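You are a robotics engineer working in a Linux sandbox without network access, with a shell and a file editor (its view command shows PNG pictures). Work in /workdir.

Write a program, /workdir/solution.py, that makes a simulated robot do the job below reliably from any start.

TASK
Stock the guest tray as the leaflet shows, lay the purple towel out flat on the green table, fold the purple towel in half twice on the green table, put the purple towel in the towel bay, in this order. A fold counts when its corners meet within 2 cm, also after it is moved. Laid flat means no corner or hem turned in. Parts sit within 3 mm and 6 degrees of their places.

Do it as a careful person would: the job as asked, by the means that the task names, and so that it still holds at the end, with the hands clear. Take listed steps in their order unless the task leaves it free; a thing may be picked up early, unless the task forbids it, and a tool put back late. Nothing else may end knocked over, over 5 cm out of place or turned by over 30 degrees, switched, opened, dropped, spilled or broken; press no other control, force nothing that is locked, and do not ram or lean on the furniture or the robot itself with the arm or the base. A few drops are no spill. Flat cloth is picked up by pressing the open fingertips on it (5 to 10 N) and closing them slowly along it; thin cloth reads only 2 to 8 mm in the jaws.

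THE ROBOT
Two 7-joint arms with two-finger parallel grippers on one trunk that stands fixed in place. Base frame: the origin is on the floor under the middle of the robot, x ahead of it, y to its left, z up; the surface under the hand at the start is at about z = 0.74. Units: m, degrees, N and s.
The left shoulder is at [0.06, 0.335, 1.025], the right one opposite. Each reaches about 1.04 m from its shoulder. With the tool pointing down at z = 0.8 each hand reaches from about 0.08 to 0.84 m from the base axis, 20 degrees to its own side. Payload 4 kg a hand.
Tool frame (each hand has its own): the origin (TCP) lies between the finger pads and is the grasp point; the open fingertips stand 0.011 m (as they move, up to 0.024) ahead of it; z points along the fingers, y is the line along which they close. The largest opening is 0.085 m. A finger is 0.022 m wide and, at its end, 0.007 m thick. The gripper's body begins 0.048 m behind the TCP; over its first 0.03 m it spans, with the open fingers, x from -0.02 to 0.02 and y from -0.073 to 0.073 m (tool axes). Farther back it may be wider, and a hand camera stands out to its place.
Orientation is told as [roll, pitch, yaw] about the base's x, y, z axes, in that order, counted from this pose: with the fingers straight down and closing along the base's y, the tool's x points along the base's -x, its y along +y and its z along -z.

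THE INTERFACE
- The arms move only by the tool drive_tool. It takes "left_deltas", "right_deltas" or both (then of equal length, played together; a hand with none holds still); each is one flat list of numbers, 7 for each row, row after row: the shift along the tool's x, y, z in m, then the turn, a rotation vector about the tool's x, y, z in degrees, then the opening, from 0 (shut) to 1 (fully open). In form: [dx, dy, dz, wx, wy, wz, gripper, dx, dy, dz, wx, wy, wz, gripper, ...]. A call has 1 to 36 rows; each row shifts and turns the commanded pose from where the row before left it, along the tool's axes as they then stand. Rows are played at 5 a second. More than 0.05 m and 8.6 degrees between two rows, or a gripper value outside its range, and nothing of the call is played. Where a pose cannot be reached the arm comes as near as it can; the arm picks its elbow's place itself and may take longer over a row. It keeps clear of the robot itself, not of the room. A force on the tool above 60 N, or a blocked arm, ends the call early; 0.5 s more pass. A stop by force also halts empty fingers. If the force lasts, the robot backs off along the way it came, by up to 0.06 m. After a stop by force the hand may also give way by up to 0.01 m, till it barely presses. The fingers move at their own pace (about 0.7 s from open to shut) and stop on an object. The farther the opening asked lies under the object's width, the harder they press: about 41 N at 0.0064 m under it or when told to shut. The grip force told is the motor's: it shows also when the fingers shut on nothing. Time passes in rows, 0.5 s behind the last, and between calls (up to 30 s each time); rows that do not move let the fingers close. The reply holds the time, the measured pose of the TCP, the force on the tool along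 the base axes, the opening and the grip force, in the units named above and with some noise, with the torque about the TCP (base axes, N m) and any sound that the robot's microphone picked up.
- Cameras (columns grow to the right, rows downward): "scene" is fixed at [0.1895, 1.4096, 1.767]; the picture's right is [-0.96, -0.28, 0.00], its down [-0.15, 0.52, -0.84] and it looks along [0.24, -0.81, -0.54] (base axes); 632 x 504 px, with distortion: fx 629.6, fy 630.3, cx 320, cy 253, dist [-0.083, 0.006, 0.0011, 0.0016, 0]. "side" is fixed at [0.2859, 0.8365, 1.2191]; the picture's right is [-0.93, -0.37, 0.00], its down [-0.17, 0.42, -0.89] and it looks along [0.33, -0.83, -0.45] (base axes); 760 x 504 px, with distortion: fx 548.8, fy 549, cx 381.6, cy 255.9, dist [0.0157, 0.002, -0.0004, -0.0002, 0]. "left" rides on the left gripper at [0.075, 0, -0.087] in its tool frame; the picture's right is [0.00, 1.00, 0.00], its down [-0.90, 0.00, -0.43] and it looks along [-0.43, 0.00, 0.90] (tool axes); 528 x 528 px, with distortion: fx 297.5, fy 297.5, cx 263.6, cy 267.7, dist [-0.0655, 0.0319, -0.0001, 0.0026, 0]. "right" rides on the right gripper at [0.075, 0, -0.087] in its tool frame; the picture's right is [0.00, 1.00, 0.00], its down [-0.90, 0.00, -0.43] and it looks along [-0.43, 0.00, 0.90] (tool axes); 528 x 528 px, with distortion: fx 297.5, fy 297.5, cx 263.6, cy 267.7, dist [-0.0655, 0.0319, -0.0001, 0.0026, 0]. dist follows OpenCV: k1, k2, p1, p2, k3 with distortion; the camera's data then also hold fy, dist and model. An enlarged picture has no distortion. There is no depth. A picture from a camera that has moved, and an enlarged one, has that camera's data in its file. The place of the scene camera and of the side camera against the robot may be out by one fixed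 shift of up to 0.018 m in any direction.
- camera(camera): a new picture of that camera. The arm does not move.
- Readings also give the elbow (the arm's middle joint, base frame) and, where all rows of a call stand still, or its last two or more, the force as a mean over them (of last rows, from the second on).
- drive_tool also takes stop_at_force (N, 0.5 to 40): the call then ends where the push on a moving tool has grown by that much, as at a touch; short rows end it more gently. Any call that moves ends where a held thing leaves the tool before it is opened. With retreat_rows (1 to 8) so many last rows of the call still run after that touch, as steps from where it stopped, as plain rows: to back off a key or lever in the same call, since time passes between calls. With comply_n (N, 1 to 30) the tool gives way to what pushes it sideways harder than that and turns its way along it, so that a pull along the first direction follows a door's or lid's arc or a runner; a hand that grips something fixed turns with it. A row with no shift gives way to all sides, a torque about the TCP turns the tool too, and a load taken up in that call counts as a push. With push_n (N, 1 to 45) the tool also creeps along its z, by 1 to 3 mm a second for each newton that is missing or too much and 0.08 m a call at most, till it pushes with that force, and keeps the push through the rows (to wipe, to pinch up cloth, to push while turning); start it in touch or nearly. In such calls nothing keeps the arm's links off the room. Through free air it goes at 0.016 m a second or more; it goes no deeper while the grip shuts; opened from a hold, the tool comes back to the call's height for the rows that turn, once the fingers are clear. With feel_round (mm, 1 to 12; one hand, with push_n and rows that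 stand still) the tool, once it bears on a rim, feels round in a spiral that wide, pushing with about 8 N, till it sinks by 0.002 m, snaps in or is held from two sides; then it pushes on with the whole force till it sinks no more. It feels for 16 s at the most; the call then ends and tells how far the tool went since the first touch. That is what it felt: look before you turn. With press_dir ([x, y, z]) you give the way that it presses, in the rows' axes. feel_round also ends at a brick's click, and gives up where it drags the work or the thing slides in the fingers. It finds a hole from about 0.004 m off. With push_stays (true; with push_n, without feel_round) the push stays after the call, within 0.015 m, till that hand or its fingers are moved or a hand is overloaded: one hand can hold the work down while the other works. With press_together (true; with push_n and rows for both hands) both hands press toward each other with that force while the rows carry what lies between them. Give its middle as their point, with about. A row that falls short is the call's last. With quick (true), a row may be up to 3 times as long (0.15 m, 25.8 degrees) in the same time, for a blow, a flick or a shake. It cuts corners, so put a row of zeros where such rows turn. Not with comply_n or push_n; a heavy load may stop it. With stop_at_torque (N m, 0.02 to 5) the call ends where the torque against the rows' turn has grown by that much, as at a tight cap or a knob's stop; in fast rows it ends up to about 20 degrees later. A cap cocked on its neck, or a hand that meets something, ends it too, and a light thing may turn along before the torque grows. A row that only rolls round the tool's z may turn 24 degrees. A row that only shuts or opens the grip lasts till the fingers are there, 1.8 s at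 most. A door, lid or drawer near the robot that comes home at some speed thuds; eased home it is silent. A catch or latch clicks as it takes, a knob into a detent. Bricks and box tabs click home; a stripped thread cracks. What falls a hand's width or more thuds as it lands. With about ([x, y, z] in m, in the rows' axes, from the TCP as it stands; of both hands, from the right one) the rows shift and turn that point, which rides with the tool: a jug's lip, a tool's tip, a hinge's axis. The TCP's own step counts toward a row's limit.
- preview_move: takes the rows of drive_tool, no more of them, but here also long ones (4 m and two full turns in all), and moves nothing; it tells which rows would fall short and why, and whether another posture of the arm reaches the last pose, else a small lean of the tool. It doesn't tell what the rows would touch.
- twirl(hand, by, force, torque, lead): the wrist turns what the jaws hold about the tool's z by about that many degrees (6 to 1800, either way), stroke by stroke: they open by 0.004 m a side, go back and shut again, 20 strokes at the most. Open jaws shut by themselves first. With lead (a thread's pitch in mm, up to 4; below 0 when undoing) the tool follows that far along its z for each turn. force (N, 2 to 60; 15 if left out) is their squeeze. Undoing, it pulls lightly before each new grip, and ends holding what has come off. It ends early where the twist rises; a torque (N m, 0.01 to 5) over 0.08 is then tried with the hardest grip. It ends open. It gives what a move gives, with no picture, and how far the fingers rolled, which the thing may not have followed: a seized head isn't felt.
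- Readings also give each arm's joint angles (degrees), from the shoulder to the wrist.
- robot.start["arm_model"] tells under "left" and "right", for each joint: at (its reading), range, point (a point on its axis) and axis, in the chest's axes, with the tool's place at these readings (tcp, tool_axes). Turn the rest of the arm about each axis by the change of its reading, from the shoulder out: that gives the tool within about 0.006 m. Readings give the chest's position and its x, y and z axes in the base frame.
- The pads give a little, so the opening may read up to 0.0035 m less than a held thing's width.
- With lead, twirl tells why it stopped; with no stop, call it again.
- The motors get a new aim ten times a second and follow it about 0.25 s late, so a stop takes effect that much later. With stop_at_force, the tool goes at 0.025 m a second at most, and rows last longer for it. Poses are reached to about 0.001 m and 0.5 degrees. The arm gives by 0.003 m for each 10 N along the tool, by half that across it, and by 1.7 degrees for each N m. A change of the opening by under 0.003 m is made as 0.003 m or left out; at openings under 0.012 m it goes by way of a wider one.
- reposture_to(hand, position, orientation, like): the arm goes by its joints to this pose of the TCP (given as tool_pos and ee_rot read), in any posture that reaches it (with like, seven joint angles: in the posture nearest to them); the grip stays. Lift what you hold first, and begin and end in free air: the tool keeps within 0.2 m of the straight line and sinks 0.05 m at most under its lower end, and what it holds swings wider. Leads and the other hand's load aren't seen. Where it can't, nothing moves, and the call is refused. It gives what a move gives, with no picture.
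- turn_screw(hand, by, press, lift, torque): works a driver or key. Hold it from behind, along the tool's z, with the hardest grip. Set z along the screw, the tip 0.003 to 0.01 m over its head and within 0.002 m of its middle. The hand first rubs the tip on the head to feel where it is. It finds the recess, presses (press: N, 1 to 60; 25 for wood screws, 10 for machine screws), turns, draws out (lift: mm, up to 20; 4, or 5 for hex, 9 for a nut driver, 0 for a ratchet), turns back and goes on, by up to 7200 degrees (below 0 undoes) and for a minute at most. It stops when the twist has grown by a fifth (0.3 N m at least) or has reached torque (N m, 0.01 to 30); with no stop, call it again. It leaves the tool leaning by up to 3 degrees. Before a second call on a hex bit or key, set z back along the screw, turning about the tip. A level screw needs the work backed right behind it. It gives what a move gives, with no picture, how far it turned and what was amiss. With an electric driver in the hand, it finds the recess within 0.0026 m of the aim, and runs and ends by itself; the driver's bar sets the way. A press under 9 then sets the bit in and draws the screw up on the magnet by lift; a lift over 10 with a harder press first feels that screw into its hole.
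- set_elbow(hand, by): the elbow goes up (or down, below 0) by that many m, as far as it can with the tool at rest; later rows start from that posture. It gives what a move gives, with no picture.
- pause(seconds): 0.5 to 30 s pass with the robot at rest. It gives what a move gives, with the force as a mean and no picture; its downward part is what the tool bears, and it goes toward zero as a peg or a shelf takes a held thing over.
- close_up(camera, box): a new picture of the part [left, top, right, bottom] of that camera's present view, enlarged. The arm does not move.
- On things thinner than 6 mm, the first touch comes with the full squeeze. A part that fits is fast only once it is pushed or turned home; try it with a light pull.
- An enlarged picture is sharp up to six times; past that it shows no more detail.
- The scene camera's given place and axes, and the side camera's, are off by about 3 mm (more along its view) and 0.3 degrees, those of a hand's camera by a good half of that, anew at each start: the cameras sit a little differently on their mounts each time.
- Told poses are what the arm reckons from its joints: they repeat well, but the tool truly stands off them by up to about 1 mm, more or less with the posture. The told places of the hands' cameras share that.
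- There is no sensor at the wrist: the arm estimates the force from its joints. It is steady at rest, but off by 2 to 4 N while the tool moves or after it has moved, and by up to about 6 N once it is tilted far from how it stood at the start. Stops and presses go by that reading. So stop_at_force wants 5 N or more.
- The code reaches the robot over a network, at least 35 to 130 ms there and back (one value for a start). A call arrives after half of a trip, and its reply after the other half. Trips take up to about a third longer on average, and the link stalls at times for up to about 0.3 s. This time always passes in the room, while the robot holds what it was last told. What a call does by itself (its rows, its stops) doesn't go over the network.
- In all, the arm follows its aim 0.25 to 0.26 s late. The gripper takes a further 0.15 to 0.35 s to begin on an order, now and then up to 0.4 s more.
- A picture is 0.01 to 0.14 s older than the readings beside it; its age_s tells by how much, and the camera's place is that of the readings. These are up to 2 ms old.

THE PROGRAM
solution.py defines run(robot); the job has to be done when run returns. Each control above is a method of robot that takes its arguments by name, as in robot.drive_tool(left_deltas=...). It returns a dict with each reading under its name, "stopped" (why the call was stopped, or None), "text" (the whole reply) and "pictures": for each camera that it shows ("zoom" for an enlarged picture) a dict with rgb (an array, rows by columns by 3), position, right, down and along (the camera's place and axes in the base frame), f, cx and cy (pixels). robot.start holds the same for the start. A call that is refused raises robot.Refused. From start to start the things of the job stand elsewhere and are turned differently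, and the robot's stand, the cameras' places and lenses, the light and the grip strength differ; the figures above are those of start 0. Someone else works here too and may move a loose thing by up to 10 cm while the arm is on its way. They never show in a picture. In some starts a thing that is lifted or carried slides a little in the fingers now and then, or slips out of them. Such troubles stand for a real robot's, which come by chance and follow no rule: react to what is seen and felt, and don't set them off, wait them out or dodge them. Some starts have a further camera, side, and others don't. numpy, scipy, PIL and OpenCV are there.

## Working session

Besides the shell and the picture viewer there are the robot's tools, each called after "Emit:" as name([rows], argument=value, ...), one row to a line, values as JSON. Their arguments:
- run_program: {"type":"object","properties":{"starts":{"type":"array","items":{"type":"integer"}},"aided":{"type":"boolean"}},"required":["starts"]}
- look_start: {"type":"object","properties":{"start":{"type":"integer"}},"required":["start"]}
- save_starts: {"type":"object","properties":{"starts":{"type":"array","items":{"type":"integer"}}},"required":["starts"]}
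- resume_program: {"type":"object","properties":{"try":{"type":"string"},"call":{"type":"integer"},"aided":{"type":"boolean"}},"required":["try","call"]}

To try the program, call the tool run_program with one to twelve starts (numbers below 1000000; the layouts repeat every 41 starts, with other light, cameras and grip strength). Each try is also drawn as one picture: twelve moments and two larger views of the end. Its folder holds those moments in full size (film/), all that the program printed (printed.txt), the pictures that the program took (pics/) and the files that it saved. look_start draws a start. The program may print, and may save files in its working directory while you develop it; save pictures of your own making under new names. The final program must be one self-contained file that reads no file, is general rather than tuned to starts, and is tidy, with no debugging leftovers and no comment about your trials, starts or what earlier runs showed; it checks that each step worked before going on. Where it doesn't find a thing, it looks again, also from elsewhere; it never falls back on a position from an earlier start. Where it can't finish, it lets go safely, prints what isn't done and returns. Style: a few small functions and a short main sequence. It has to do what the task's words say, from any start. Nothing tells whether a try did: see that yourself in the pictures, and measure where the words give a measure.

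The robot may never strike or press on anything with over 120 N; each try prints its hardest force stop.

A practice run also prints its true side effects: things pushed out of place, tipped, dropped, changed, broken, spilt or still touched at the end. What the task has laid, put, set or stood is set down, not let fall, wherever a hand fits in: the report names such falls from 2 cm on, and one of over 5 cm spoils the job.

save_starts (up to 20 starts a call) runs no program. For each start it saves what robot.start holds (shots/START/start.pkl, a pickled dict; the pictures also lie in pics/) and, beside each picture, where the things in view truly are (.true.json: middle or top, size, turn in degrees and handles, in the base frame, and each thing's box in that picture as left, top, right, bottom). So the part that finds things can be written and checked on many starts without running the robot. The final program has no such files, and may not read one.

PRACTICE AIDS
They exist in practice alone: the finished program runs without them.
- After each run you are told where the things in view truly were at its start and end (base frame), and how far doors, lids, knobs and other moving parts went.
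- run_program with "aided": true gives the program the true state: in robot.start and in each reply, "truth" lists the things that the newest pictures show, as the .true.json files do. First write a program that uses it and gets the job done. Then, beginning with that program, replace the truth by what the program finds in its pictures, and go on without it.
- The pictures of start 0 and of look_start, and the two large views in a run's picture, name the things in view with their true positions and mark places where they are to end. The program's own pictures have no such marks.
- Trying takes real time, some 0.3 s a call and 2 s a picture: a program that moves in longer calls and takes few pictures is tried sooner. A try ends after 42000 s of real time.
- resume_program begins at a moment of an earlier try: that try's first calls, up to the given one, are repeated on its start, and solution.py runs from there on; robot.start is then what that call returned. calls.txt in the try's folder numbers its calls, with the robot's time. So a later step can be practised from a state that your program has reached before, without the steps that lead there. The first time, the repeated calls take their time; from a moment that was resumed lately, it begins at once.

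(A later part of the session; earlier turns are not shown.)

Emit:
run_program(starts=[1025,1067,1109,1277,1116,1242,1039,1123,1130,1256,1228,1270], aided=false)

```text
start 1025: the program ran to its end; ended at 600 s after 305 calls; force stops 0; side effects: none; picture: runs/072_start1025/film.png
truly, at the start (base frame, m): guest tray middle [0.596, -0.404, 0.753], turned 20.0 degrees; green rinsing cup middle [0.565, 0.404, 0.784], turned -92.0 degrees; green cup lid middle [0.408, 0.395, 0.761], turned 3.0 degrees; shampoo bottle middle [0.641, 0.287, 0.79], turned -92.0 degrees; body wash bottle middle [0.571, 0.289, 0.79], turned -92.0 degrees; white soap dish middle [0.366, 0.254, 0.755], turned 50.0 degrees; yellow soap bar middle [0.492, 0.307, 0.759], turned -92.0 degrees; toothbrush box middle [0.651, 0.421, 0.827], turned -92.0 degrees; toothbrush box middle [0.649, 0.361, 0.827], turned -92.0 degrees; purple towel middle [0.604, 0.006, 0.754], its own corners [[0.731, 0.129, 0.743], [0.484, 0.175, 0.744], [0.489, -0.117, 0.743], [0.687, -0.167, 0.758]], 62% lying open; green table top [0.72, 0.0, 0.74], turned -90.0 degrees; towel bay top [0.62, -0.47, 0.745], turned 20.0 degrees; grey parts board middle [0.528, 0.35, 0.753], turned -92.0 degrees; dried plum tin middle [0.413, -0.19, 0.561], turned -90.0 degrees
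truly, at the end (base frame, m): guest tray middle [0.596, -0.404, 0.753], turned 20.0 degrees; green rinsing cup middle [0.493, -0.298, 0.791], turned -99.0 degrees; green cup lid middle [0.493, -0.297, 0.836], turned -4.0 degrees; shampoo bottle middle [0.588, -0.337, 0.788], turned 20.0 degrees; body wash bottle middle [0.646, -0.315, 0.788], turned 20.0 degrees; white soap dish middle [0.519, -0.361, 0.769], turned 20.0 degrees; yellow soap bar middle [0.519, -0.362, 0.776], turned -160.0 degrees; toothbrush box middle [0.616, -0.246, 0.825], turned -160.0 degrees; toothbrush box middle [0.56, -0.267, 0.825], turned -160.0 degrees; purple towel middle [0.616, -0.471, 0.761], its own corners [[0.572, -0.573, 0.757], [0.577, -0.568, 0.766], [0.579, -0.569, 0.748], [0.582, -0.572, 0.753]], 26% lying open; green table top [0.72, 0.0, 0.74], turned -90.0 degrees; towel bay top [0.62, -0.47, 0.745], turned 20.0 degrees; grey parts board middle [0.528, 0.35, 0.753], turned -92.0 degrees
truly, parts that move: brown carton left bottom flap turns from 90 (shut) to 0 (open) degrees: 0 at the start, 0 to 0 on the way, 0 at the end; brown carton front bottom flap turns from 90 (shut) to 0 (open) degrees: 0 at the start, 0 to 0 on the way, 0 at the end; brown carton back bottom flap turns from 90 (shut) to 0 (open) degrees: 0 at the start, 0 to 0 on the way, 0 at the end

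start 1067: the program ran to its end; ended at 609 s after 320 calls; force stops 0; side effects: none; picture: runs/072_start1067/film.png
truly, at the start (base frame, m): guest tray middle [0.641, -0.495, 0.753], turned 103.0 degrees; green rinsing cup middle [0.298, 0.28, 0.781], turned -123.0 degrees; green cup lid middle [0.416, 0.291, 0.761], turned -88.0 degrees; shampoo bottle middle [0.59, 0.182, 0.79], turned -88.0 degrees; body wash bottle middle [0.52, 0.179, 0.79], turned -88.0 degrees; white soap dish middle [0.368, 0.175, 0.756], turned 95.0 degrees; yellow soap bar middle [0.44, 0.192, 0.759], turned -88.0 degrees; toothbrush box middle [0.591, 0.317, 0.827], turned -88.0 degrees; toothbrush box middle [0.593, 0.257, 0.827], turned -88.0 degrees; purple towel middle [0.511, -0.099, 0.754], its own corners [[0.647, 0.015, 0.743], [0.403, 0.078, 0.744], [0.388, -0.213, 0.743], [0.583, -0.277, 0.758]], 63% lying open; green table top [0.67, -0.1, 0.74], turned -90.0 degrees; towel bay top [0.709, -0.48, 0.745], turned 103.0 degrees; grey parts board middle [0.473, 0.238, 0.753], turned -88.0 degrees
truly, at the end (base frame, m): guest tray middle [0.64, -0.495, 0.753], turned 103.0 degrees; green rinsing cup middle [0.522, -0.584, 0.791], turned -125.0 degrees; green cup lid middle [0.523, -0.584, 0.836], turned -91.0 degrees; shampoo bottle middle [0.572, -0.496, 0.788], turned 103.0 degrees; body wash bottle middle [0.558, -0.435, 0.788], turned 102.0 degrees; white soap dish middle [0.589, -0.567, 0.769], turned 103.0 degrees; yellow soap bar middle [0.589, -0.566, 0.776], turned -77.0 degrees; toothbrush box middle [0.486, -0.457, 0.825], turned -77.0 degrees; toothbrush box middle [0.5, -0.515, 0.825], turned -77.0 degrees; purple towel middle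 [0.706, -0.48, 0.759], its own corners [[0.639, -0.562, 0.759], [0.638, -0.556, 0.765], [0.644, -0.564, 0.748], [0.645, -0.574, 0.753]], 26% lying open; green table top [0.67, -0.1, 0.74], turned -90.0 degrees; towel bay top [0.709, -0.479, 0.745], turned 103.0 degrees; grey parts board middle [0.473, 0.238, 0.753], turned -88.0 degrees

start 1109: the program ran to its end; ended at 646 s after 327 calls; force stops 0; side effects: none; picture: runs/072_start1109/film.png
truly, at the start (base frame, m): guest tray middle [0.523, -0.495, 0.753], turned -97.0 degrees; green rinsing cup middle [0.317, 0.295, 0.784], turned -155.0 degrees; green cup lid middle [0.405, 0.251, 0.761], turned -93.0 degrees; shampoo bottle middle [0.569, 0.128, 0.79], turned -93.0 degrees; body wash bottle middle [0.499, 0.132, 0.79], turned -93.0 degrees; white soap dish middle [0.34, 0.154, 0.756], turned -93.0 degrees; yellow soap bar middle [0.42, 0.15, 0.759], turned -93.0 degrees; toothbrush box middle [0.58, 0.263, 0.827], turned -93.0 degrees; toothbrush box middle [0.578, 0.203, 0.827], turned -93.0 degrees; purple towel middle [0.531, -0.154, 0.754], its own corners [[0.681, -0.061, 0.743], [0.449, 0.036, 0.744], [0.393, -0.25, 0.743], [0.577, -0.341, 0.758]], 63% lying open; green table top [0.67, -0.15, 0.74], turned -90.0 degrees; towel bay top [0.453, -0.487, 0.745], turned -97.0 degrees; grey parts board middle [0.457, 0.194, 0.753], turned -93.0 degrees; leaflet middle [0.827, -0.117, 0.873], turned -83.0 degrees
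truly, at the end (base frame, m): guest tray middle [0.522, -0.495, 0.753], turned -97.0 degrees; green rinsing cup middle [0.664, -0.45, 0.791], turned 152.0 degrees; green cup lid middle [0.664, -0.451, 0.836], turned -143.0 degrees; shampoo bottle middle [0.586, -0.518, 0.788], turned -97.0 degrees; body wash bottle middle [0.578, -0.578, 0.788], turned -98.0 degrees; white soap dish middle [0.595, -0.446, 0.769], turned -97.0 degrees; yellow soap bar middle [0.596, -0.445, 0.776], turned -97.0 degrees; toothbrush box middle [0.661, -0.525, 0.825], turned -97.0 degrees; toothbrush box middle [0.655, -0.583, 0.825], turned -97.0 degrees; purple towel middle [0.449, -0.487, 0.759], its own corners [[0.368, -0.563, 0.757], [0.373, -0.561, 0.765], [0.372, -0.559, 0.748], [0.375, -0.566, 0.753]], 27% lying open; green table top [0.67, -0.15, 0.74], turned -90.0 degrees; towel bay top [0.453, -0.486, 0.745], turned -97.0 degrees; grey parts board middle [0.457, 0.194, 0.753], turned -93.0 degrees
Trouble: stopped in row 6 (right hand): the held thing left the tool; the commanded pose is now the measured one

start 1277: the program ran to its end; ended at 629 s after 334 calls; force stops 0; side effects: none; picture: runs/072_start1277/film.png
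truly, at the start (base frame, m): guest tray middle [0.564, -0.446, 0.753], turned -89.0 degrees; green rinsing cup middle [0.519, 0.276, 0.784], turned -92.0 degrees; green cup lid middle [0.429, 0.279, 0.761], turned -92.0 degrees; shampoo bottle middle [0.595, 0.158, 0.79], turned -92.0 degrees; body wash bottle middle [0.525, 0.161, 0.79], turned -92.0 degrees; white soap dish middle [0.325, 0.218, 0.755], turned 37.0 degrees; yellow soap bar middle [0.445, 0.179, 0.759], turned -92.0 degrees; toothbrush box middle [0.605, 0.293, 0.827], turned -92.0 degrees; toothbrush box middle [0.603, 0.233, 0.827], turned -92.0 degrees; purple towel middle [0.503, -0.072, 0.754], its own corners [[0.658, 0.013, 0.743], [0.428, 0.121, 0.746], [0.36, -0.159, 0.743], [0.538, -0.26, 0.758]], 63% lying open; green table top [0.67, -0.1, 0.74], turned -90.0 degrees; towel bay top [0.494, -0.447, 0.745], turned -89.0 degrees; grey parts board middle [0.482, 0.222, 0.753], turned -92.0 degrees
truly, at the end (base frame, m): guest tray middle [0.564, -0.446, 0.753], turned -89.0 degrees; green rinsing cup middle [0.698, -0.382, 0.791], turned -152.0 degrees; green cup lid middle [0.699, -0.383, 0.836], turned -151.0 degrees; shampoo bottle middle [0.63, -0.459, 0.788], turned -88.0 degrees; body wash bottle middle [0.631, -0.521, 0.788], turned -89.0 degrees; white soap dish middle [0.629, -0.387, 0.769], turned -89.0 degrees; yellow soap bar middle [0.63, -0.386, 0.776], turned -90.0 degrees; toothbrush box middle [0.707, -0.515, 0.825], turned -89.0 degrees; toothbrush box middle [0.706, -0.455, 0.825], turned -89.0 degrees; purple towel middle [0.492, -0.447, 0.76], its own corners [[0.417, -0.525, 0.759], [0.44, -0.526, 0.771], [0.42, -0.529, 0.748], [0.42, -0.53, 0.754]], 26%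 lying open; green table top [0.67, -0.1, 0.74], turned -90.0 degrees; towel bay top [0.494, -0.447, 0.745], turned -89.0 degrees; grey parts board middle [0.482, 0.222, 0.753], turned -92.0 degrees
truly, parts that move: brown carton front bottom flap turns from 90 (shut) to 0 (open) degrees: 0 at the start, 0 to 0 on the way, 0 at the end
Trouble: stopped in row 5 (right hand): the held thing left the tool; the commanded pose is now the measured one

start 1116: the program ran to its end; ended at 720 s after 363 calls; force stops 0; side effects: none; picture: runs/072_start1116/film.png
truly, at the start (base frame, m): guest tray middle [0.661, -0.552, 0.753], turned -48.0 degrees; green rinsing cup middle [0.602, 0.295, 0.784], turned -87.0 degrees; green cup lid middle [0.424, 0.295, 0.761], turned 144.0 degrees; shampoo bottle middle [0.688, 0.185, 0.79], turned -87.0 degrees; body wash bottle middle [0.618, 0.181, 0.79], turned -87.0 degrees; white soap dish middle [0.412, 0.186, 0.755], turned 143.0 degrees; yellow soap bar middle [0.538, 0.191, 0.759], turned -87.0 degrees; toothbrush box middle [0.685, 0.32, 0.827], turned -87.0 degrees; toothbrush box middle [0.689, 0.26, 0.827], turned -87.0 degrees; purple towel middle [0.599, -0.118, 0.754], its own corners [[0.756, -0.036, 0.743], [0.533, 0.079, 0.744], [0.454, -0.202, 0.743], [0.629, -0.307, 0.758]], 63% lying open; green table top [0.77, -0.1, 0.74], turned -90.0 degrees; towel bay top [0.609, -0.599, 0.745], turned -48.0 degrees; grey parts board middle [0.57, 0.238, 0.753], turned -87.0 degrees
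truly, at the end (base frame, m): guest tray middle [0.661, -0.552, 0.753], turned -48.0 degrees; green rinsing cup middle [0.719, -0.416, 0.791], turned -89.0 degrees; green cup lid middle [0.719, -0.416, 0.836], turned 142.0 degrees; shampoo bottle middle [0.719, -0.518, 0.788], turned -48.0 degrees; body wash bottle middle [0.76, -0.564, 0.788], turned -49.0 degrees; white soap dish middle [0.67, -0.464, 0.769], turned 132.0 degrees; yellow soap bar middle [0.67, -0.465, 0.776], turned 132.0 degrees; toothbrush box middle [0.774, -0.465, 0.825], turned -48.0 degrees; toothbrush box middle [0.814, -0.509, 0.825], turned 132.0 degrees; purple towel middle [0.611, -0.603, 0.758], its own corners [[0.601, -0.715, 0.758], [0.586, -0.709, 0.769], [0.6, -0.702, 0.748], [0.602, -0.71, 0.753]], 27% lying open; green table top [0.77, -0.1, 0.74], turned -90.0 degrees; towel bay top [0.609, -0.599, 0.745], turned -48.0 degrees; grey parts board middle [0.57, 0.238, 0.753], turned -87.0 degrees
Trouble: the fingers missed the soap

start 1242: the program ran to its end; ended at 700 s after 329 calls; force stops 0; side effects: none; picture: runs/072_start1242/film.png
truly, at the start (base frame, m): guest tray middle [0.674, -0.57, 0.753], turned -46.0 degrees; green rinsing cup middle [0.428, 0.313, 0.784], turned 43.0 degrees; green cup lid middle [0.508, 0.303, 0.761], turned -99.0 degrees; shampoo bottle middle [0.658, 0.163, 0.79], turned -99.0 degrees; body wash bottle middle [0.589, 0.174, 0.79], turned -99.0 degrees; white soap dish middle [0.433, 0.214, 0.756], turned -99.0 degrees; yellow soap bar middle [0.513, 0.201, 0.759], turned -99.0 degrees; toothbrush box middle [0.684, 0.295, 0.827], turned -99.0 degrees; toothbrush box middle [0.675, 0.236, 0.827],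 turned -99.0 degrees; purple towel middle [0.6, -0.078, 0.754], its own corners [[0.735, 0.035, 0.743], [0.492, 0.099, 0.744], [0.477, -0.192, 0.743], [0.671, -0.256, 0.758]], 62% lying open; green table top [0.77, -0.1, 0.74], turned -90.0 degrees; towel bay top [0.624, -0.619, 0.745], turned -46.0 degrees; grey parts board middle [0.554, 0.24, 0.753], turned -99.0 degrees
truly, at the end (base frame, m): guest tray middle [0.674, -0.57, 0.753], turned -46.0 degrees; green rinsing cup middle [0.728, -0.433, 0.791], turned 42.0 degrees; green cup lid middle [0.729, -0.433, 0.836], turned -94.0 degrees; shampoo bottle middle [0.731, -0.534, 0.788], turned -45.0 degrees; body wash bottle middle [0.775, -0.579, 0.788], turned -46.0 degrees; white soap dish middle [0.681, -0.483, 0.769], turned 134.0 degrees; yellow soap bar middle [0.681, -0.482, 0.776], turned -46.0 degrees; toothbrush box middle [0.784, -0.48, 0.825], turned -46.0 degrees; toothbrush box middle [0.826, -0.524, 0.825], turned 134.0 degrees; purple towel middle [0.616, -0.624, 0.758], its own corners [[0.503, -0.622, 0.757], [0.511, -0.622, 0.767], [0.513, -0.615, 0.748], [0.507, -0.621, 0.752]], 27% lying open; green table top [0.77, -0.1, 0.74], turned -90.0 degrees; towel bay top [0.624, -0.619, 0.745], turned -46.0 degrees; grey parts board middle [0.554, 0.24, 0.753], turned -99.0 degrees
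truly, parts that move: brown carton left bottom flap turns from 90 (shut) to 0 (open) degrees: 0 at the start, 0 to 0 on the way, 0 at the end; brown carton front bottom flap turns from 90 (shut) to 0 (open) degrees: 0 at the start, 0 to 0 on the way, 0 at the end; brown carton back bottom flap turns from 90 (shut) to 0 (open) degrees: 0 at the start, 0 to 0 on the way, 0 at the end; brown carton right bottom flap turns from 90 (shut) to 0 (open) degrees: -0 at the start, -0 to -0 on the way, -0 at the end

start 1039: the program ran to its end; ended at 656 s after 344 calls; force stops 0; side effects: none; picture: runs/072_start1039/film.png
truly, at the start (base frame, m): guest tray middle [0.658, -0.42, 0.753], turned -7.0 degrees; green rinsing cup middle [0.596, 0.429, 0.784], turned -94.0 degrees; green cup lid middle [0.506, 0.435, 0.761], turned -94.0 degrees; shampoo bottle middle [0.423, 0.468, 0.79], turned -126.0 degrees; body wash bottle middle [0.597, 0.313, 0.79], turned -94.0 degrees; white soap dish middle [0.412, 0.344, 0.756], turned -172.0 degrees; yellow soap bar middle [0.518, 0.334, 0.759], turned -94.0 degrees; toothbrush box middle [0.682, 0.442, 0.827], turned -94.0 degrees; toothbrush box middle [0.677, 0.382, 0.827], turned -94.0 degrees; purple towel middle [0.626, 0.077, 0.754], its own corners [[0.759, 0.194, 0.743], [0.515, 0.253, 0.744], [0.505, -0.039, 0.743], [0.7, -0.099, 0.758]], 63% lying open; green table top [0.77, 0.05, 0.74], turned -90.0 degrees; towel bay top [0.649, -0.489, 0.745], turned -7.0 degrees; grey parts board middle [0.557, 0.376, 0.753], turned -94.0 degrees
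truly, at the end (base frame, m): guest tray middle [0.658, -0.42, 0.753], turned -7.0 degrees; green rinsing cup middle [0.613, -0.279, 0.791], turned -101.0 degrees; green cup lid middle [0.613, -0.278, 0.836], turned -97.0 degrees; shampoo bottle middle [0.679, -0.356, 0.788], turned -6.0 degrees; body wash bottle middle [0.741, -0.363, 0.788], turned -5.0 degrees; white soap dish middle [0.608, -0.347, 0.769], turned 173.0 degrees; yellow soap bar middle [0.608, -0.347, 0.776], turned 173.0 degrees; toothbrush box middle [0.746, -0.287, 0.825], turned 173.0 degrees; toothbrush box middle [0.686, -0.281, 0.825], turned 173.0 degrees; purple towel middle [0.647, -0.492, 0.759], its own corners [[0.562, -0.558, 0.758], [0.566, -0.554, 0.765], [0.563, -0.557, 0.748], [0.565, -0.563, 0.753]], 26% lying open; green table top [0.77, 0.05, 0.74], turned -90.0 degrees; towel bay top [0.649, -0.489, 0.745], turned -7.0 degrees; grey parts board middle [0.557, 0.376, 0.753], turned -94.0 degrees
truly, parts that move: brown carton left bottom flap turns from 90 (shut) to 0 (open) degrees: 0 at the start, 0 to 0 on the way, 0 at the end; brown carton front bottom flap turns from 90 (shut) to 0 (open) degrees: 0 at the start, 0 to 0 on the way, 0 at the end; brown carton right bottom flap turns from 90 (shut) to 0 (open) degrees: -0 at the start, -0 to -0 on the way, -0 at the end; brown carton back bottom flap turns from 90 (shut) to 0 (open) degrees: 0 at the start, 0 to 0 on the way, 0 at the end
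Trouble: the fingers missed the soap

start 1123: the program ran to its end; ended at 637 s after 346 calls; force stops 0; side effects: none; picture: runs/072_start1123/film.png
truly, at the start (base frame, m): guest tray middle [0.561, -0.307, 0.753], turned 77.0 degrees; green rinsing cup middle [0.555, 0.455, 0.784], turned -90.0 degrees; green cup lid middle [0.396, 0.496, 0.761], turned 105.0 degrees; shampoo bottle middle [0.635, 0.34, 0.79], turned -90.0 degrees; body wash bottle middle [0.565, 0.34, 0.79], turned -90.0 degrees; white soap dish middle [0.391, 0.381, 0.756], turned -46.0 degrees; yellow soap bar middle [0.485, 0.355, 0.759], turned -90.0 degrees; toothbrush box middle [0.64, 0.475, 0.827], turned -90.0 degrees; toothbrush box middle [0.64, 0.415, 0.827], turned -90.0 degrees; purple towel middle [0.622, 0.085, 0.754], its own corners [[0.759, 0.196, 0.743], [0.518, 0.264, 0.744], [0.497, -0.027, 0.743], [0.689, -0.095, 0.758]], 63% lying open; green table top [0.72, 0.05, 0.74], turned -90.0 degrees; towel bay top [0.629, -0.323, 0.745], turned 77.0 degrees; grey parts board middle [0.52, 0.4, 0.753], turned -90.0 degrees; dried plum tin middle [0.413, -0.14, 0.561], turned -90.0 degrees
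truly, at the end (base frame, m): guest tray middle [0.561, -0.307, 0.753], turned 77.0 degrees; green rinsing cup middle [0.416, -0.336, 0.791], turned -109.0 degrees; green cup lid middle [0.416, -0.335, 0.836], turned 97.0 degrees; shampoo bottle middle [0.501, -0.278, 0.788], turned 77.0 degrees; body wash bottle middle [0.515, -0.217, 0.788], turned 76.0 degrees; white soap dish middle [0.484, -0.348, 0.769], turned -103.0 degrees; yellow soap bar middle [0.484, -0.347, 0.776], turned -103.0 degrees; toothbrush box middle [0.44, -0.205, 0.825], turned -103.0 degrees; toothbrush box middle [0.426, -0.262, 0.825], turned -103.0 degrees; purple towel middle [0.626, -0.323, 0.759], its own corners [[0.532, -0.383, 0.758], [0.535, -0.382, 0.765], [0.544, -0.38, 0.748], [0.537, -0.388, 0.753]], 26% lying open; green table top [0.72, 0.05, 0.74], turned -90.0 degrees; towel bay top [0.629, -0.323, 0.745], turned 77.0 degrees; grey parts board middle [0.52, 0.4, 0.753], turned -90.0 degrees
truly, parts that move: brown carton left bottom flap turns from 90 (shut) to 0 (open) degrees: 0 at the start, 0 to 0 on the way, 0 at the end; brown carton front bottom flap turns from 90 (shut) to 0 (open) degrees: 0 at the start, 0 to 0 on the way, 0 at the end; brown carton back bottom flap turns from 90 (shut) to 0 (open) degrees: 0 at the start, 0 to 0 on the way, 0 at the end; brown carton right bottom flap turns from 90 (shut) to 0 (open) degrees: -0 at the start, -0 to -0 on the way, -0 at the end
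Trouble: stopped in row 9 (right hand): the held thing left the tool; the commanded pose is now the measured one
Trouble: stopped in row 6 (right hand): the held thing left the tool; the commanded pose is now the measured one

start 1130: the program ran to its end; ended at 838 s after 405 calls; force stops 0; side effects: none; picture: runs/072_start1130/film.png
truly, at the start (base frame, m): guest tray middle [0.605, -0.347, 0.753], turned -34.0 degrees; green rinsing cup middle [0.607, 0.427, 0.784], turned -101.0 degrees; green cup lid middle [0.519, 0.444, 0.761], turned -101.0 degrees; shampoo bottle middle [0.664, 0.299, 0.79], turned -101.0 degrees; body wash bottle middle [0.595, 0.312, 0.79], turned -101.0 degrees; white soap dish middle [0.436, 0.337, 0.756], turned -126.0 degrees; yellow soap bar middle [0.416, 0.45, 0.758], turned 105.0 degrees; toothbrush box middle [0.694, 0.431, 0.827], turned -101.0 degrees; toothbrush box middle [0.683, 0.372, 0.827], turned -101.0 degrees; purple towel middle [0.578, 0.075, 0.754], its own corners [[0.721, 0.178, 0.743], [0.483, 0.259, 0.744], [0.447, -0.03, 0.743], [0.636, -0.108, 0.758]], 63% lying open; green table top [0.77, 0.05, 0.74], turned -90.0 degrees; towel bay top [0.566, -0.405, 0.745], turned -34.0 degrees; grey parts board middle [0.562, 0.38, 0.753], turned -101.0 degrees
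truly, at the end (base frame, m): guest tray middle [0.605, -0.347, 0.753], turned -34.0 degrees; green rinsing cup middle [0.629, -0.201, 0.791], turned -109.0 degrees; green cup lid middle [0.629, -0.202, 0.836], turned -100.0 degrees; shampoo bottle middle [0.653, -0.3, 0.788], turned -33.0 degrees; body wash bottle middle [0.705, -0.335, 0.788], turned -35.0 degrees; white soap dish middle [0.594, -0.261, 0.769], turned 146.0 degrees; yellow soap bar middle [0.593, -0.261, 0.776], turned 146.0 degrees; toothbrush box middle [0.693, -0.236, 0.825], turned -34.0 degrees; toothbrush box middle [0.743, -0.269, 0.825], turned 146.0 degrees; purple towel middle [0.561, -0.412, 0.759], its own corners [[0.449, -0.427, 0.756], [0.462, -0.405, 0.768], [0.454, -0.414, 0.748], [0.454, -0.413, 0.754]], 27% lying open; green table top [0.77, 0.05, 0.74], turned -90.0 degrees; towel bay top [0.566, -0.406, 0.745], turned -34.0 degrees; grey parts board middle [0.562, 0.38, 0.753], turned -101.0 degrees
truly, parts that move: brown carton left bottom flap turns from 90 (shut) to 0 (open) degrees: 0 at the start, 0 to 0 on the way, 0 at the end; brown carton front bottom flap turns from 90 (shut) to 0 (open) degrees: 0 at the start, 0 to 0 on the way, 0 at the end; brown carton back bottom flap turns from 90 (shut) to 0 (open) degrees: 0 at the start, 0 to 0 on the way, 0 at the end
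Trouble: stopped in row 6 (right hand): the held thing left the tool; the commanded pose is now the measured one
Trouble: the soap dish lies the other way round
Trouble: the soap dish lies the other way round
Trouble: stopped in row 8 (left hand): the held thing left the tool; the commanded pose is now the measured one

start 1256: the program ran to its end; ended at 705 s after 364 calls; force stops 0; side effects: none; picture: runs/072_start1256/film.png
truly, at the start (base frame, m): guest tray middle [0.501, -0.534, 0.753], turned -32.0 degrees; green rinsing cup middle [0.453, 0.31, 0.784], turned -90.0 degrees; green cup lid middle [0.363, 0.31, 0.761], turned -90.0 degrees; shampoo bottle middle [0.532, 0.194, 0.79], turned -90.0 degrees; body wash bottle middle [0.462, 0.195, 0.79], turned -90.0 degrees; white soap dish middle [0.27, 0.297, 0.756], turned 31.0 degrees; yellow soap bar middle [0.301, 0.146, 0.758], turned -143.0 degrees; toothbrush box middle [0.538, 0.329, 0.827], turned -90.0 degrees; toothbrush box middle [0.538, 0.269, 0.827], turned -90.0 degrees; purple towel middle [0.475, -0.119, 0.754], its own corners [[0.584, 0.02, 0.743], [0.333, 0.032, 0.744], [0.378, -0.256, 0.743], [0.581, -0.279, 0.758]], 63% lying open; green table top [0.62, -0.1, 0.74], turned -90.0 degrees; towel bay top [0.465, -0.594, 0.745], turned -32.0 degrees; grey parts board middle [0.418, 0.255, 0.753], turned -90.0 degrees; leaflet middle [0.812, -0.065, 0.873], turned -86.0 degrees
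truly, at the end (base frame, m): guest tray middle [0.501, -0.534, 0.753], turned -32.0 degrees; green rinsing cup middle [0.519, -0.386, 0.791], turned -99.0 degrees; green cup lid middle [0.519, -0.387, 0.836], turned -93.0 degrees; shampoo bottle middle [0.547, -0.485, 0.788], turned -32.0 degrees; body wash bottle middle [0.6, -0.517, 0.788], turned -32.0 degrees; white soap dish middle [0.487, -0.447, 0.769], turned -32.0 degrees; yellow soap bar middle [0.487, -0.448, 0.776], turned 148.0 degrees; toothbrush box middle [0.587, -0.419, 0.825], turned -32.0 degrees; toothbrush box middle [0.636, -0.451, 0.825], turned 148.0 degrees; purple towel middle [0.46, -0.594, 0.758], its own corners [[0.353, -0.629, 0.757], [0.36, -0.624, 0.771], [0.362, -0.621, 0.748], [0.354, -0.627, 0.752]], 26% lying open; green table top [0.62, -0.1, 0.74], turned -90.0 degrees; towel bay top [0.465, -0.594, 0.745], turned -32.0 degrees; grey parts board middle [0.418, 0.255, 0.753], turned -90.0 degrees
Trouble: stopped in row 7 (left hand): the held thing left the tool; the commanded pose is now the measured one
Trouble: stopped in row 7 (left hand): the held thing left the tool; the commanded pose is now the measured one

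start 1228: the program ran to its end; ended at 608 s after 310 calls; force stops 0; side effects: none; picture: runs/072_start1228/film.png
truly, at the start (base frame, m): guest tray middle [0.629, -0.362, 0.753], turned 89.0 degrees; green rinsing cup middle [0.456, 0.401, 0.784], turned -92.0 degrees; green cup lid middle [0.298, 0.457, 0.76], turned 54.0 degrees; shampoo bottle middle [0.532, 0.284, 0.79], turned -92.0 degrees; body wash bottle middle [0.462, 0.286, 0.79], turned -92.0 degrees; white soap dish middle [0.272, 0.253, 0.756], turned 164.0 degrees; yellow soap bar middle [0.383, 0.303, 0.759], turned -92.0 degrees; toothbrush box middle [0.541, 0.418, 0.827], turned -92.0 degrees; toothbrush box middle [0.539, 0.358, 0.827], turned -92.0 degrees; purple towel middle [0.508, 0.014, 0.754], its own corners [[0.625, 0.146, 0.743], [0.376, 0.174, 0.744], [0.403, -0.117, 0.743], [0.604, -0.152, 0.758]], 62% lying open; green table top [0.62, 0.0, 0.74], turned -90.0 degrees; towel bay top [0.699, -0.363, 0.745], turned 89.0 degrees; grey parts board middle [0.419, 0.347, 0.753], turned -92.0 degrees; leaflet middle [0.797, 0.042, 0.873], turned -80.0 degrees
truly, at the end (base frame, m): guest tray middle [0.629, -0.362, 0.753], turned 89.0 degrees; green rinsing cup middle [0.494, -0.422, 0.791], turned -99.0 degrees; green cup lid middle [0.493, -0.422, 0.836], turned 55.0 degrees; shampoo bottle middle [0.564, -0.347, 0.788], turned 90.0 degrees; body wash bottle middle [0.564, -0.285, 0.788], turned 90.0 degrees; white soap dish middle [0.563, -0.419, 0.769], turned 90.0 degrees; yellow soap bar middle [0.562, -0.42, 0.776], turned -91.0 degrees; toothbrush box middle [0.487, -0.289, 0.825], turned -91.0 degrees; toothbrush box middle [0.487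, -0.348, 0.825], turned -91.0 degrees; purple towel middle [0.695, -0.367, 0.759], its own corners [[0.618, -0.442, 0.759], [0.618, -0.441, 0.765], [0.621, -0.438, 0.748], [0.619, -0.447, 0.753]], 27% lying open; green table top [0.62, 0.0, 0.74], turned -90.0 degrees; towel bay top [0.699, -0.362, 0.745], turned 89.0 degrees; grey parts board middle [0.419, 0.347, 0.753], turned -92.0 degrees
truly, parts that move: brown carton left bottom flap turns from 90 (shut) to 0 (open) degrees: 0 at the start, 0 to 0 on the way, 0 at the end; brown carton front bottom flap turns from 90 (shut) to 0 (open) degrees: 0 at the start, 0 to 0 on the way, 0 at the end; brown carton back bottom flap turns from 90 (shut) to 0 (open) degrees: 0 at the start, 0 to 0 on the way, 0 at the end

start 1270: the program ran to its end; ended at 613 s after 322 calls; force stops 0; side effects: none; picture: runs/072_start1270/film.png
truly, at the start (base frame, m): guest tray middle [0.732, -0.438, 0.753], turned 105.0 degrees; green rinsing cup middle [0.605, 0.321, 0.784], turned -92.0 degrees; green cup lid middle [0.429, 0.354, 0.761], turned -147.0 degrees; shampoo bottle middle [0.682, 0.204, 0.79], turned -92.0 degrees; body wash bottle middle [0.612, 0.206, 0.79], turned -92.0 degrees; white soap dish middle [0.413, 0.214, 0.755], turned -24.0 degrees; yellow soap bar middle [0.532, 0.223, 0.759], turned -92.0 degrees; toothbrush box middle [0.691, 0.338, 0.827], turned -92.0 degrees; toothbrush box middle [0.689, 0.278, 0.827], turned -92.0 degrees; purple towel middle [0.633, -0.009, 0.754], its own corners [[0.771, 0.102, 0.743], [0.523, 0.167, 0.75], [0.508, -0.121, 0.743], [0.7, -0.189, 0.758]], 62% lying open; green table top [0.77, -0.05, 0.74], turned -90.0 degrees; towel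 bay top [0.8, -0.42, 0.745], turned 105.0 degrees; grey parts board middle [0.568, 0.267, 0.753], turned -92.0 degrees
truly, at the end (base frame, m): guest tray middle [0.732, -0.438, 0.753], turned 105.0 degrees; green rinsing cup middle [0.617, -0.531, 0.791], turned -93.0 degrees; green cup lid middle [0.618, -0.531, 0.836], turned -148.0 degrees; shampoo bottle middle [0.665, -0.441, 0.788], turned 105.0 degrees; body wash bottle middle [0.649, -0.38, 0.788], turned 105.0 degrees; white soap dish middle [0.682, -0.511, 0.769], turned -76.0 degrees; yellow soap bar middle [0.684, -0.51, 0.776], turned -76.0 degrees; toothbrush box middle [0.577, -0.404, 0.825], turned -75.0 degrees; toothbrush box middle [0.592, -0.462, 0.825], turned -76.0 degrees; purple towel middle [0.803, -0.425, 0.759], its own corners [[0.744, -0.518, 0.757], [0.74, -0.516, 0.763], [0.748, -0.513, 0.748], [0.756, -0.52, 0.752]], 27% lying open; green table top [0.77, -0.05, 0.74], turned -90.0 degrees; towel bay top [0.8, -0.42, 0.745], turned 105.0 degrees; grey parts board middle [0.569, 0.267, 0.753], turned -92.0 degrees
Trouble: stopped in row 27 (left hand): the held thing left the tool; the commanded pose is now the measured one
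```

```bash
cd /workdir; ls runs/072_start1277 runs/072_start1277/film; ls runs/072_start1277/pics | grep png | tail -12;  ls runs/072_start1130/pics | grep png | tail -12
```

```text
runs/072_start1277:
calls.txt
film
film.png
pics
printed.txt
solution.py

runs/072_start1277/film:
00_0s.png
01_34s.png
02_60s.png
03_86s.png
04_114s.png
05_152s.png
06_206s.png
07_255s.png
08_325s.png
09_407s.png
10_507s.png
11_629s.png
346_left.png
347_right.png
349_left.png
350_right.png
353_left.png
359_right.png
361_left.png
362_right.png
364_left.png
365_right.png
369_right.png
377_right.png
419_left.png
420_right.png
422_left.png
423_right.png
426_left.png
432_right.png
434_left.png
435_right.png
437_left.png
438_right.png
441_right.png
450_right.png
```

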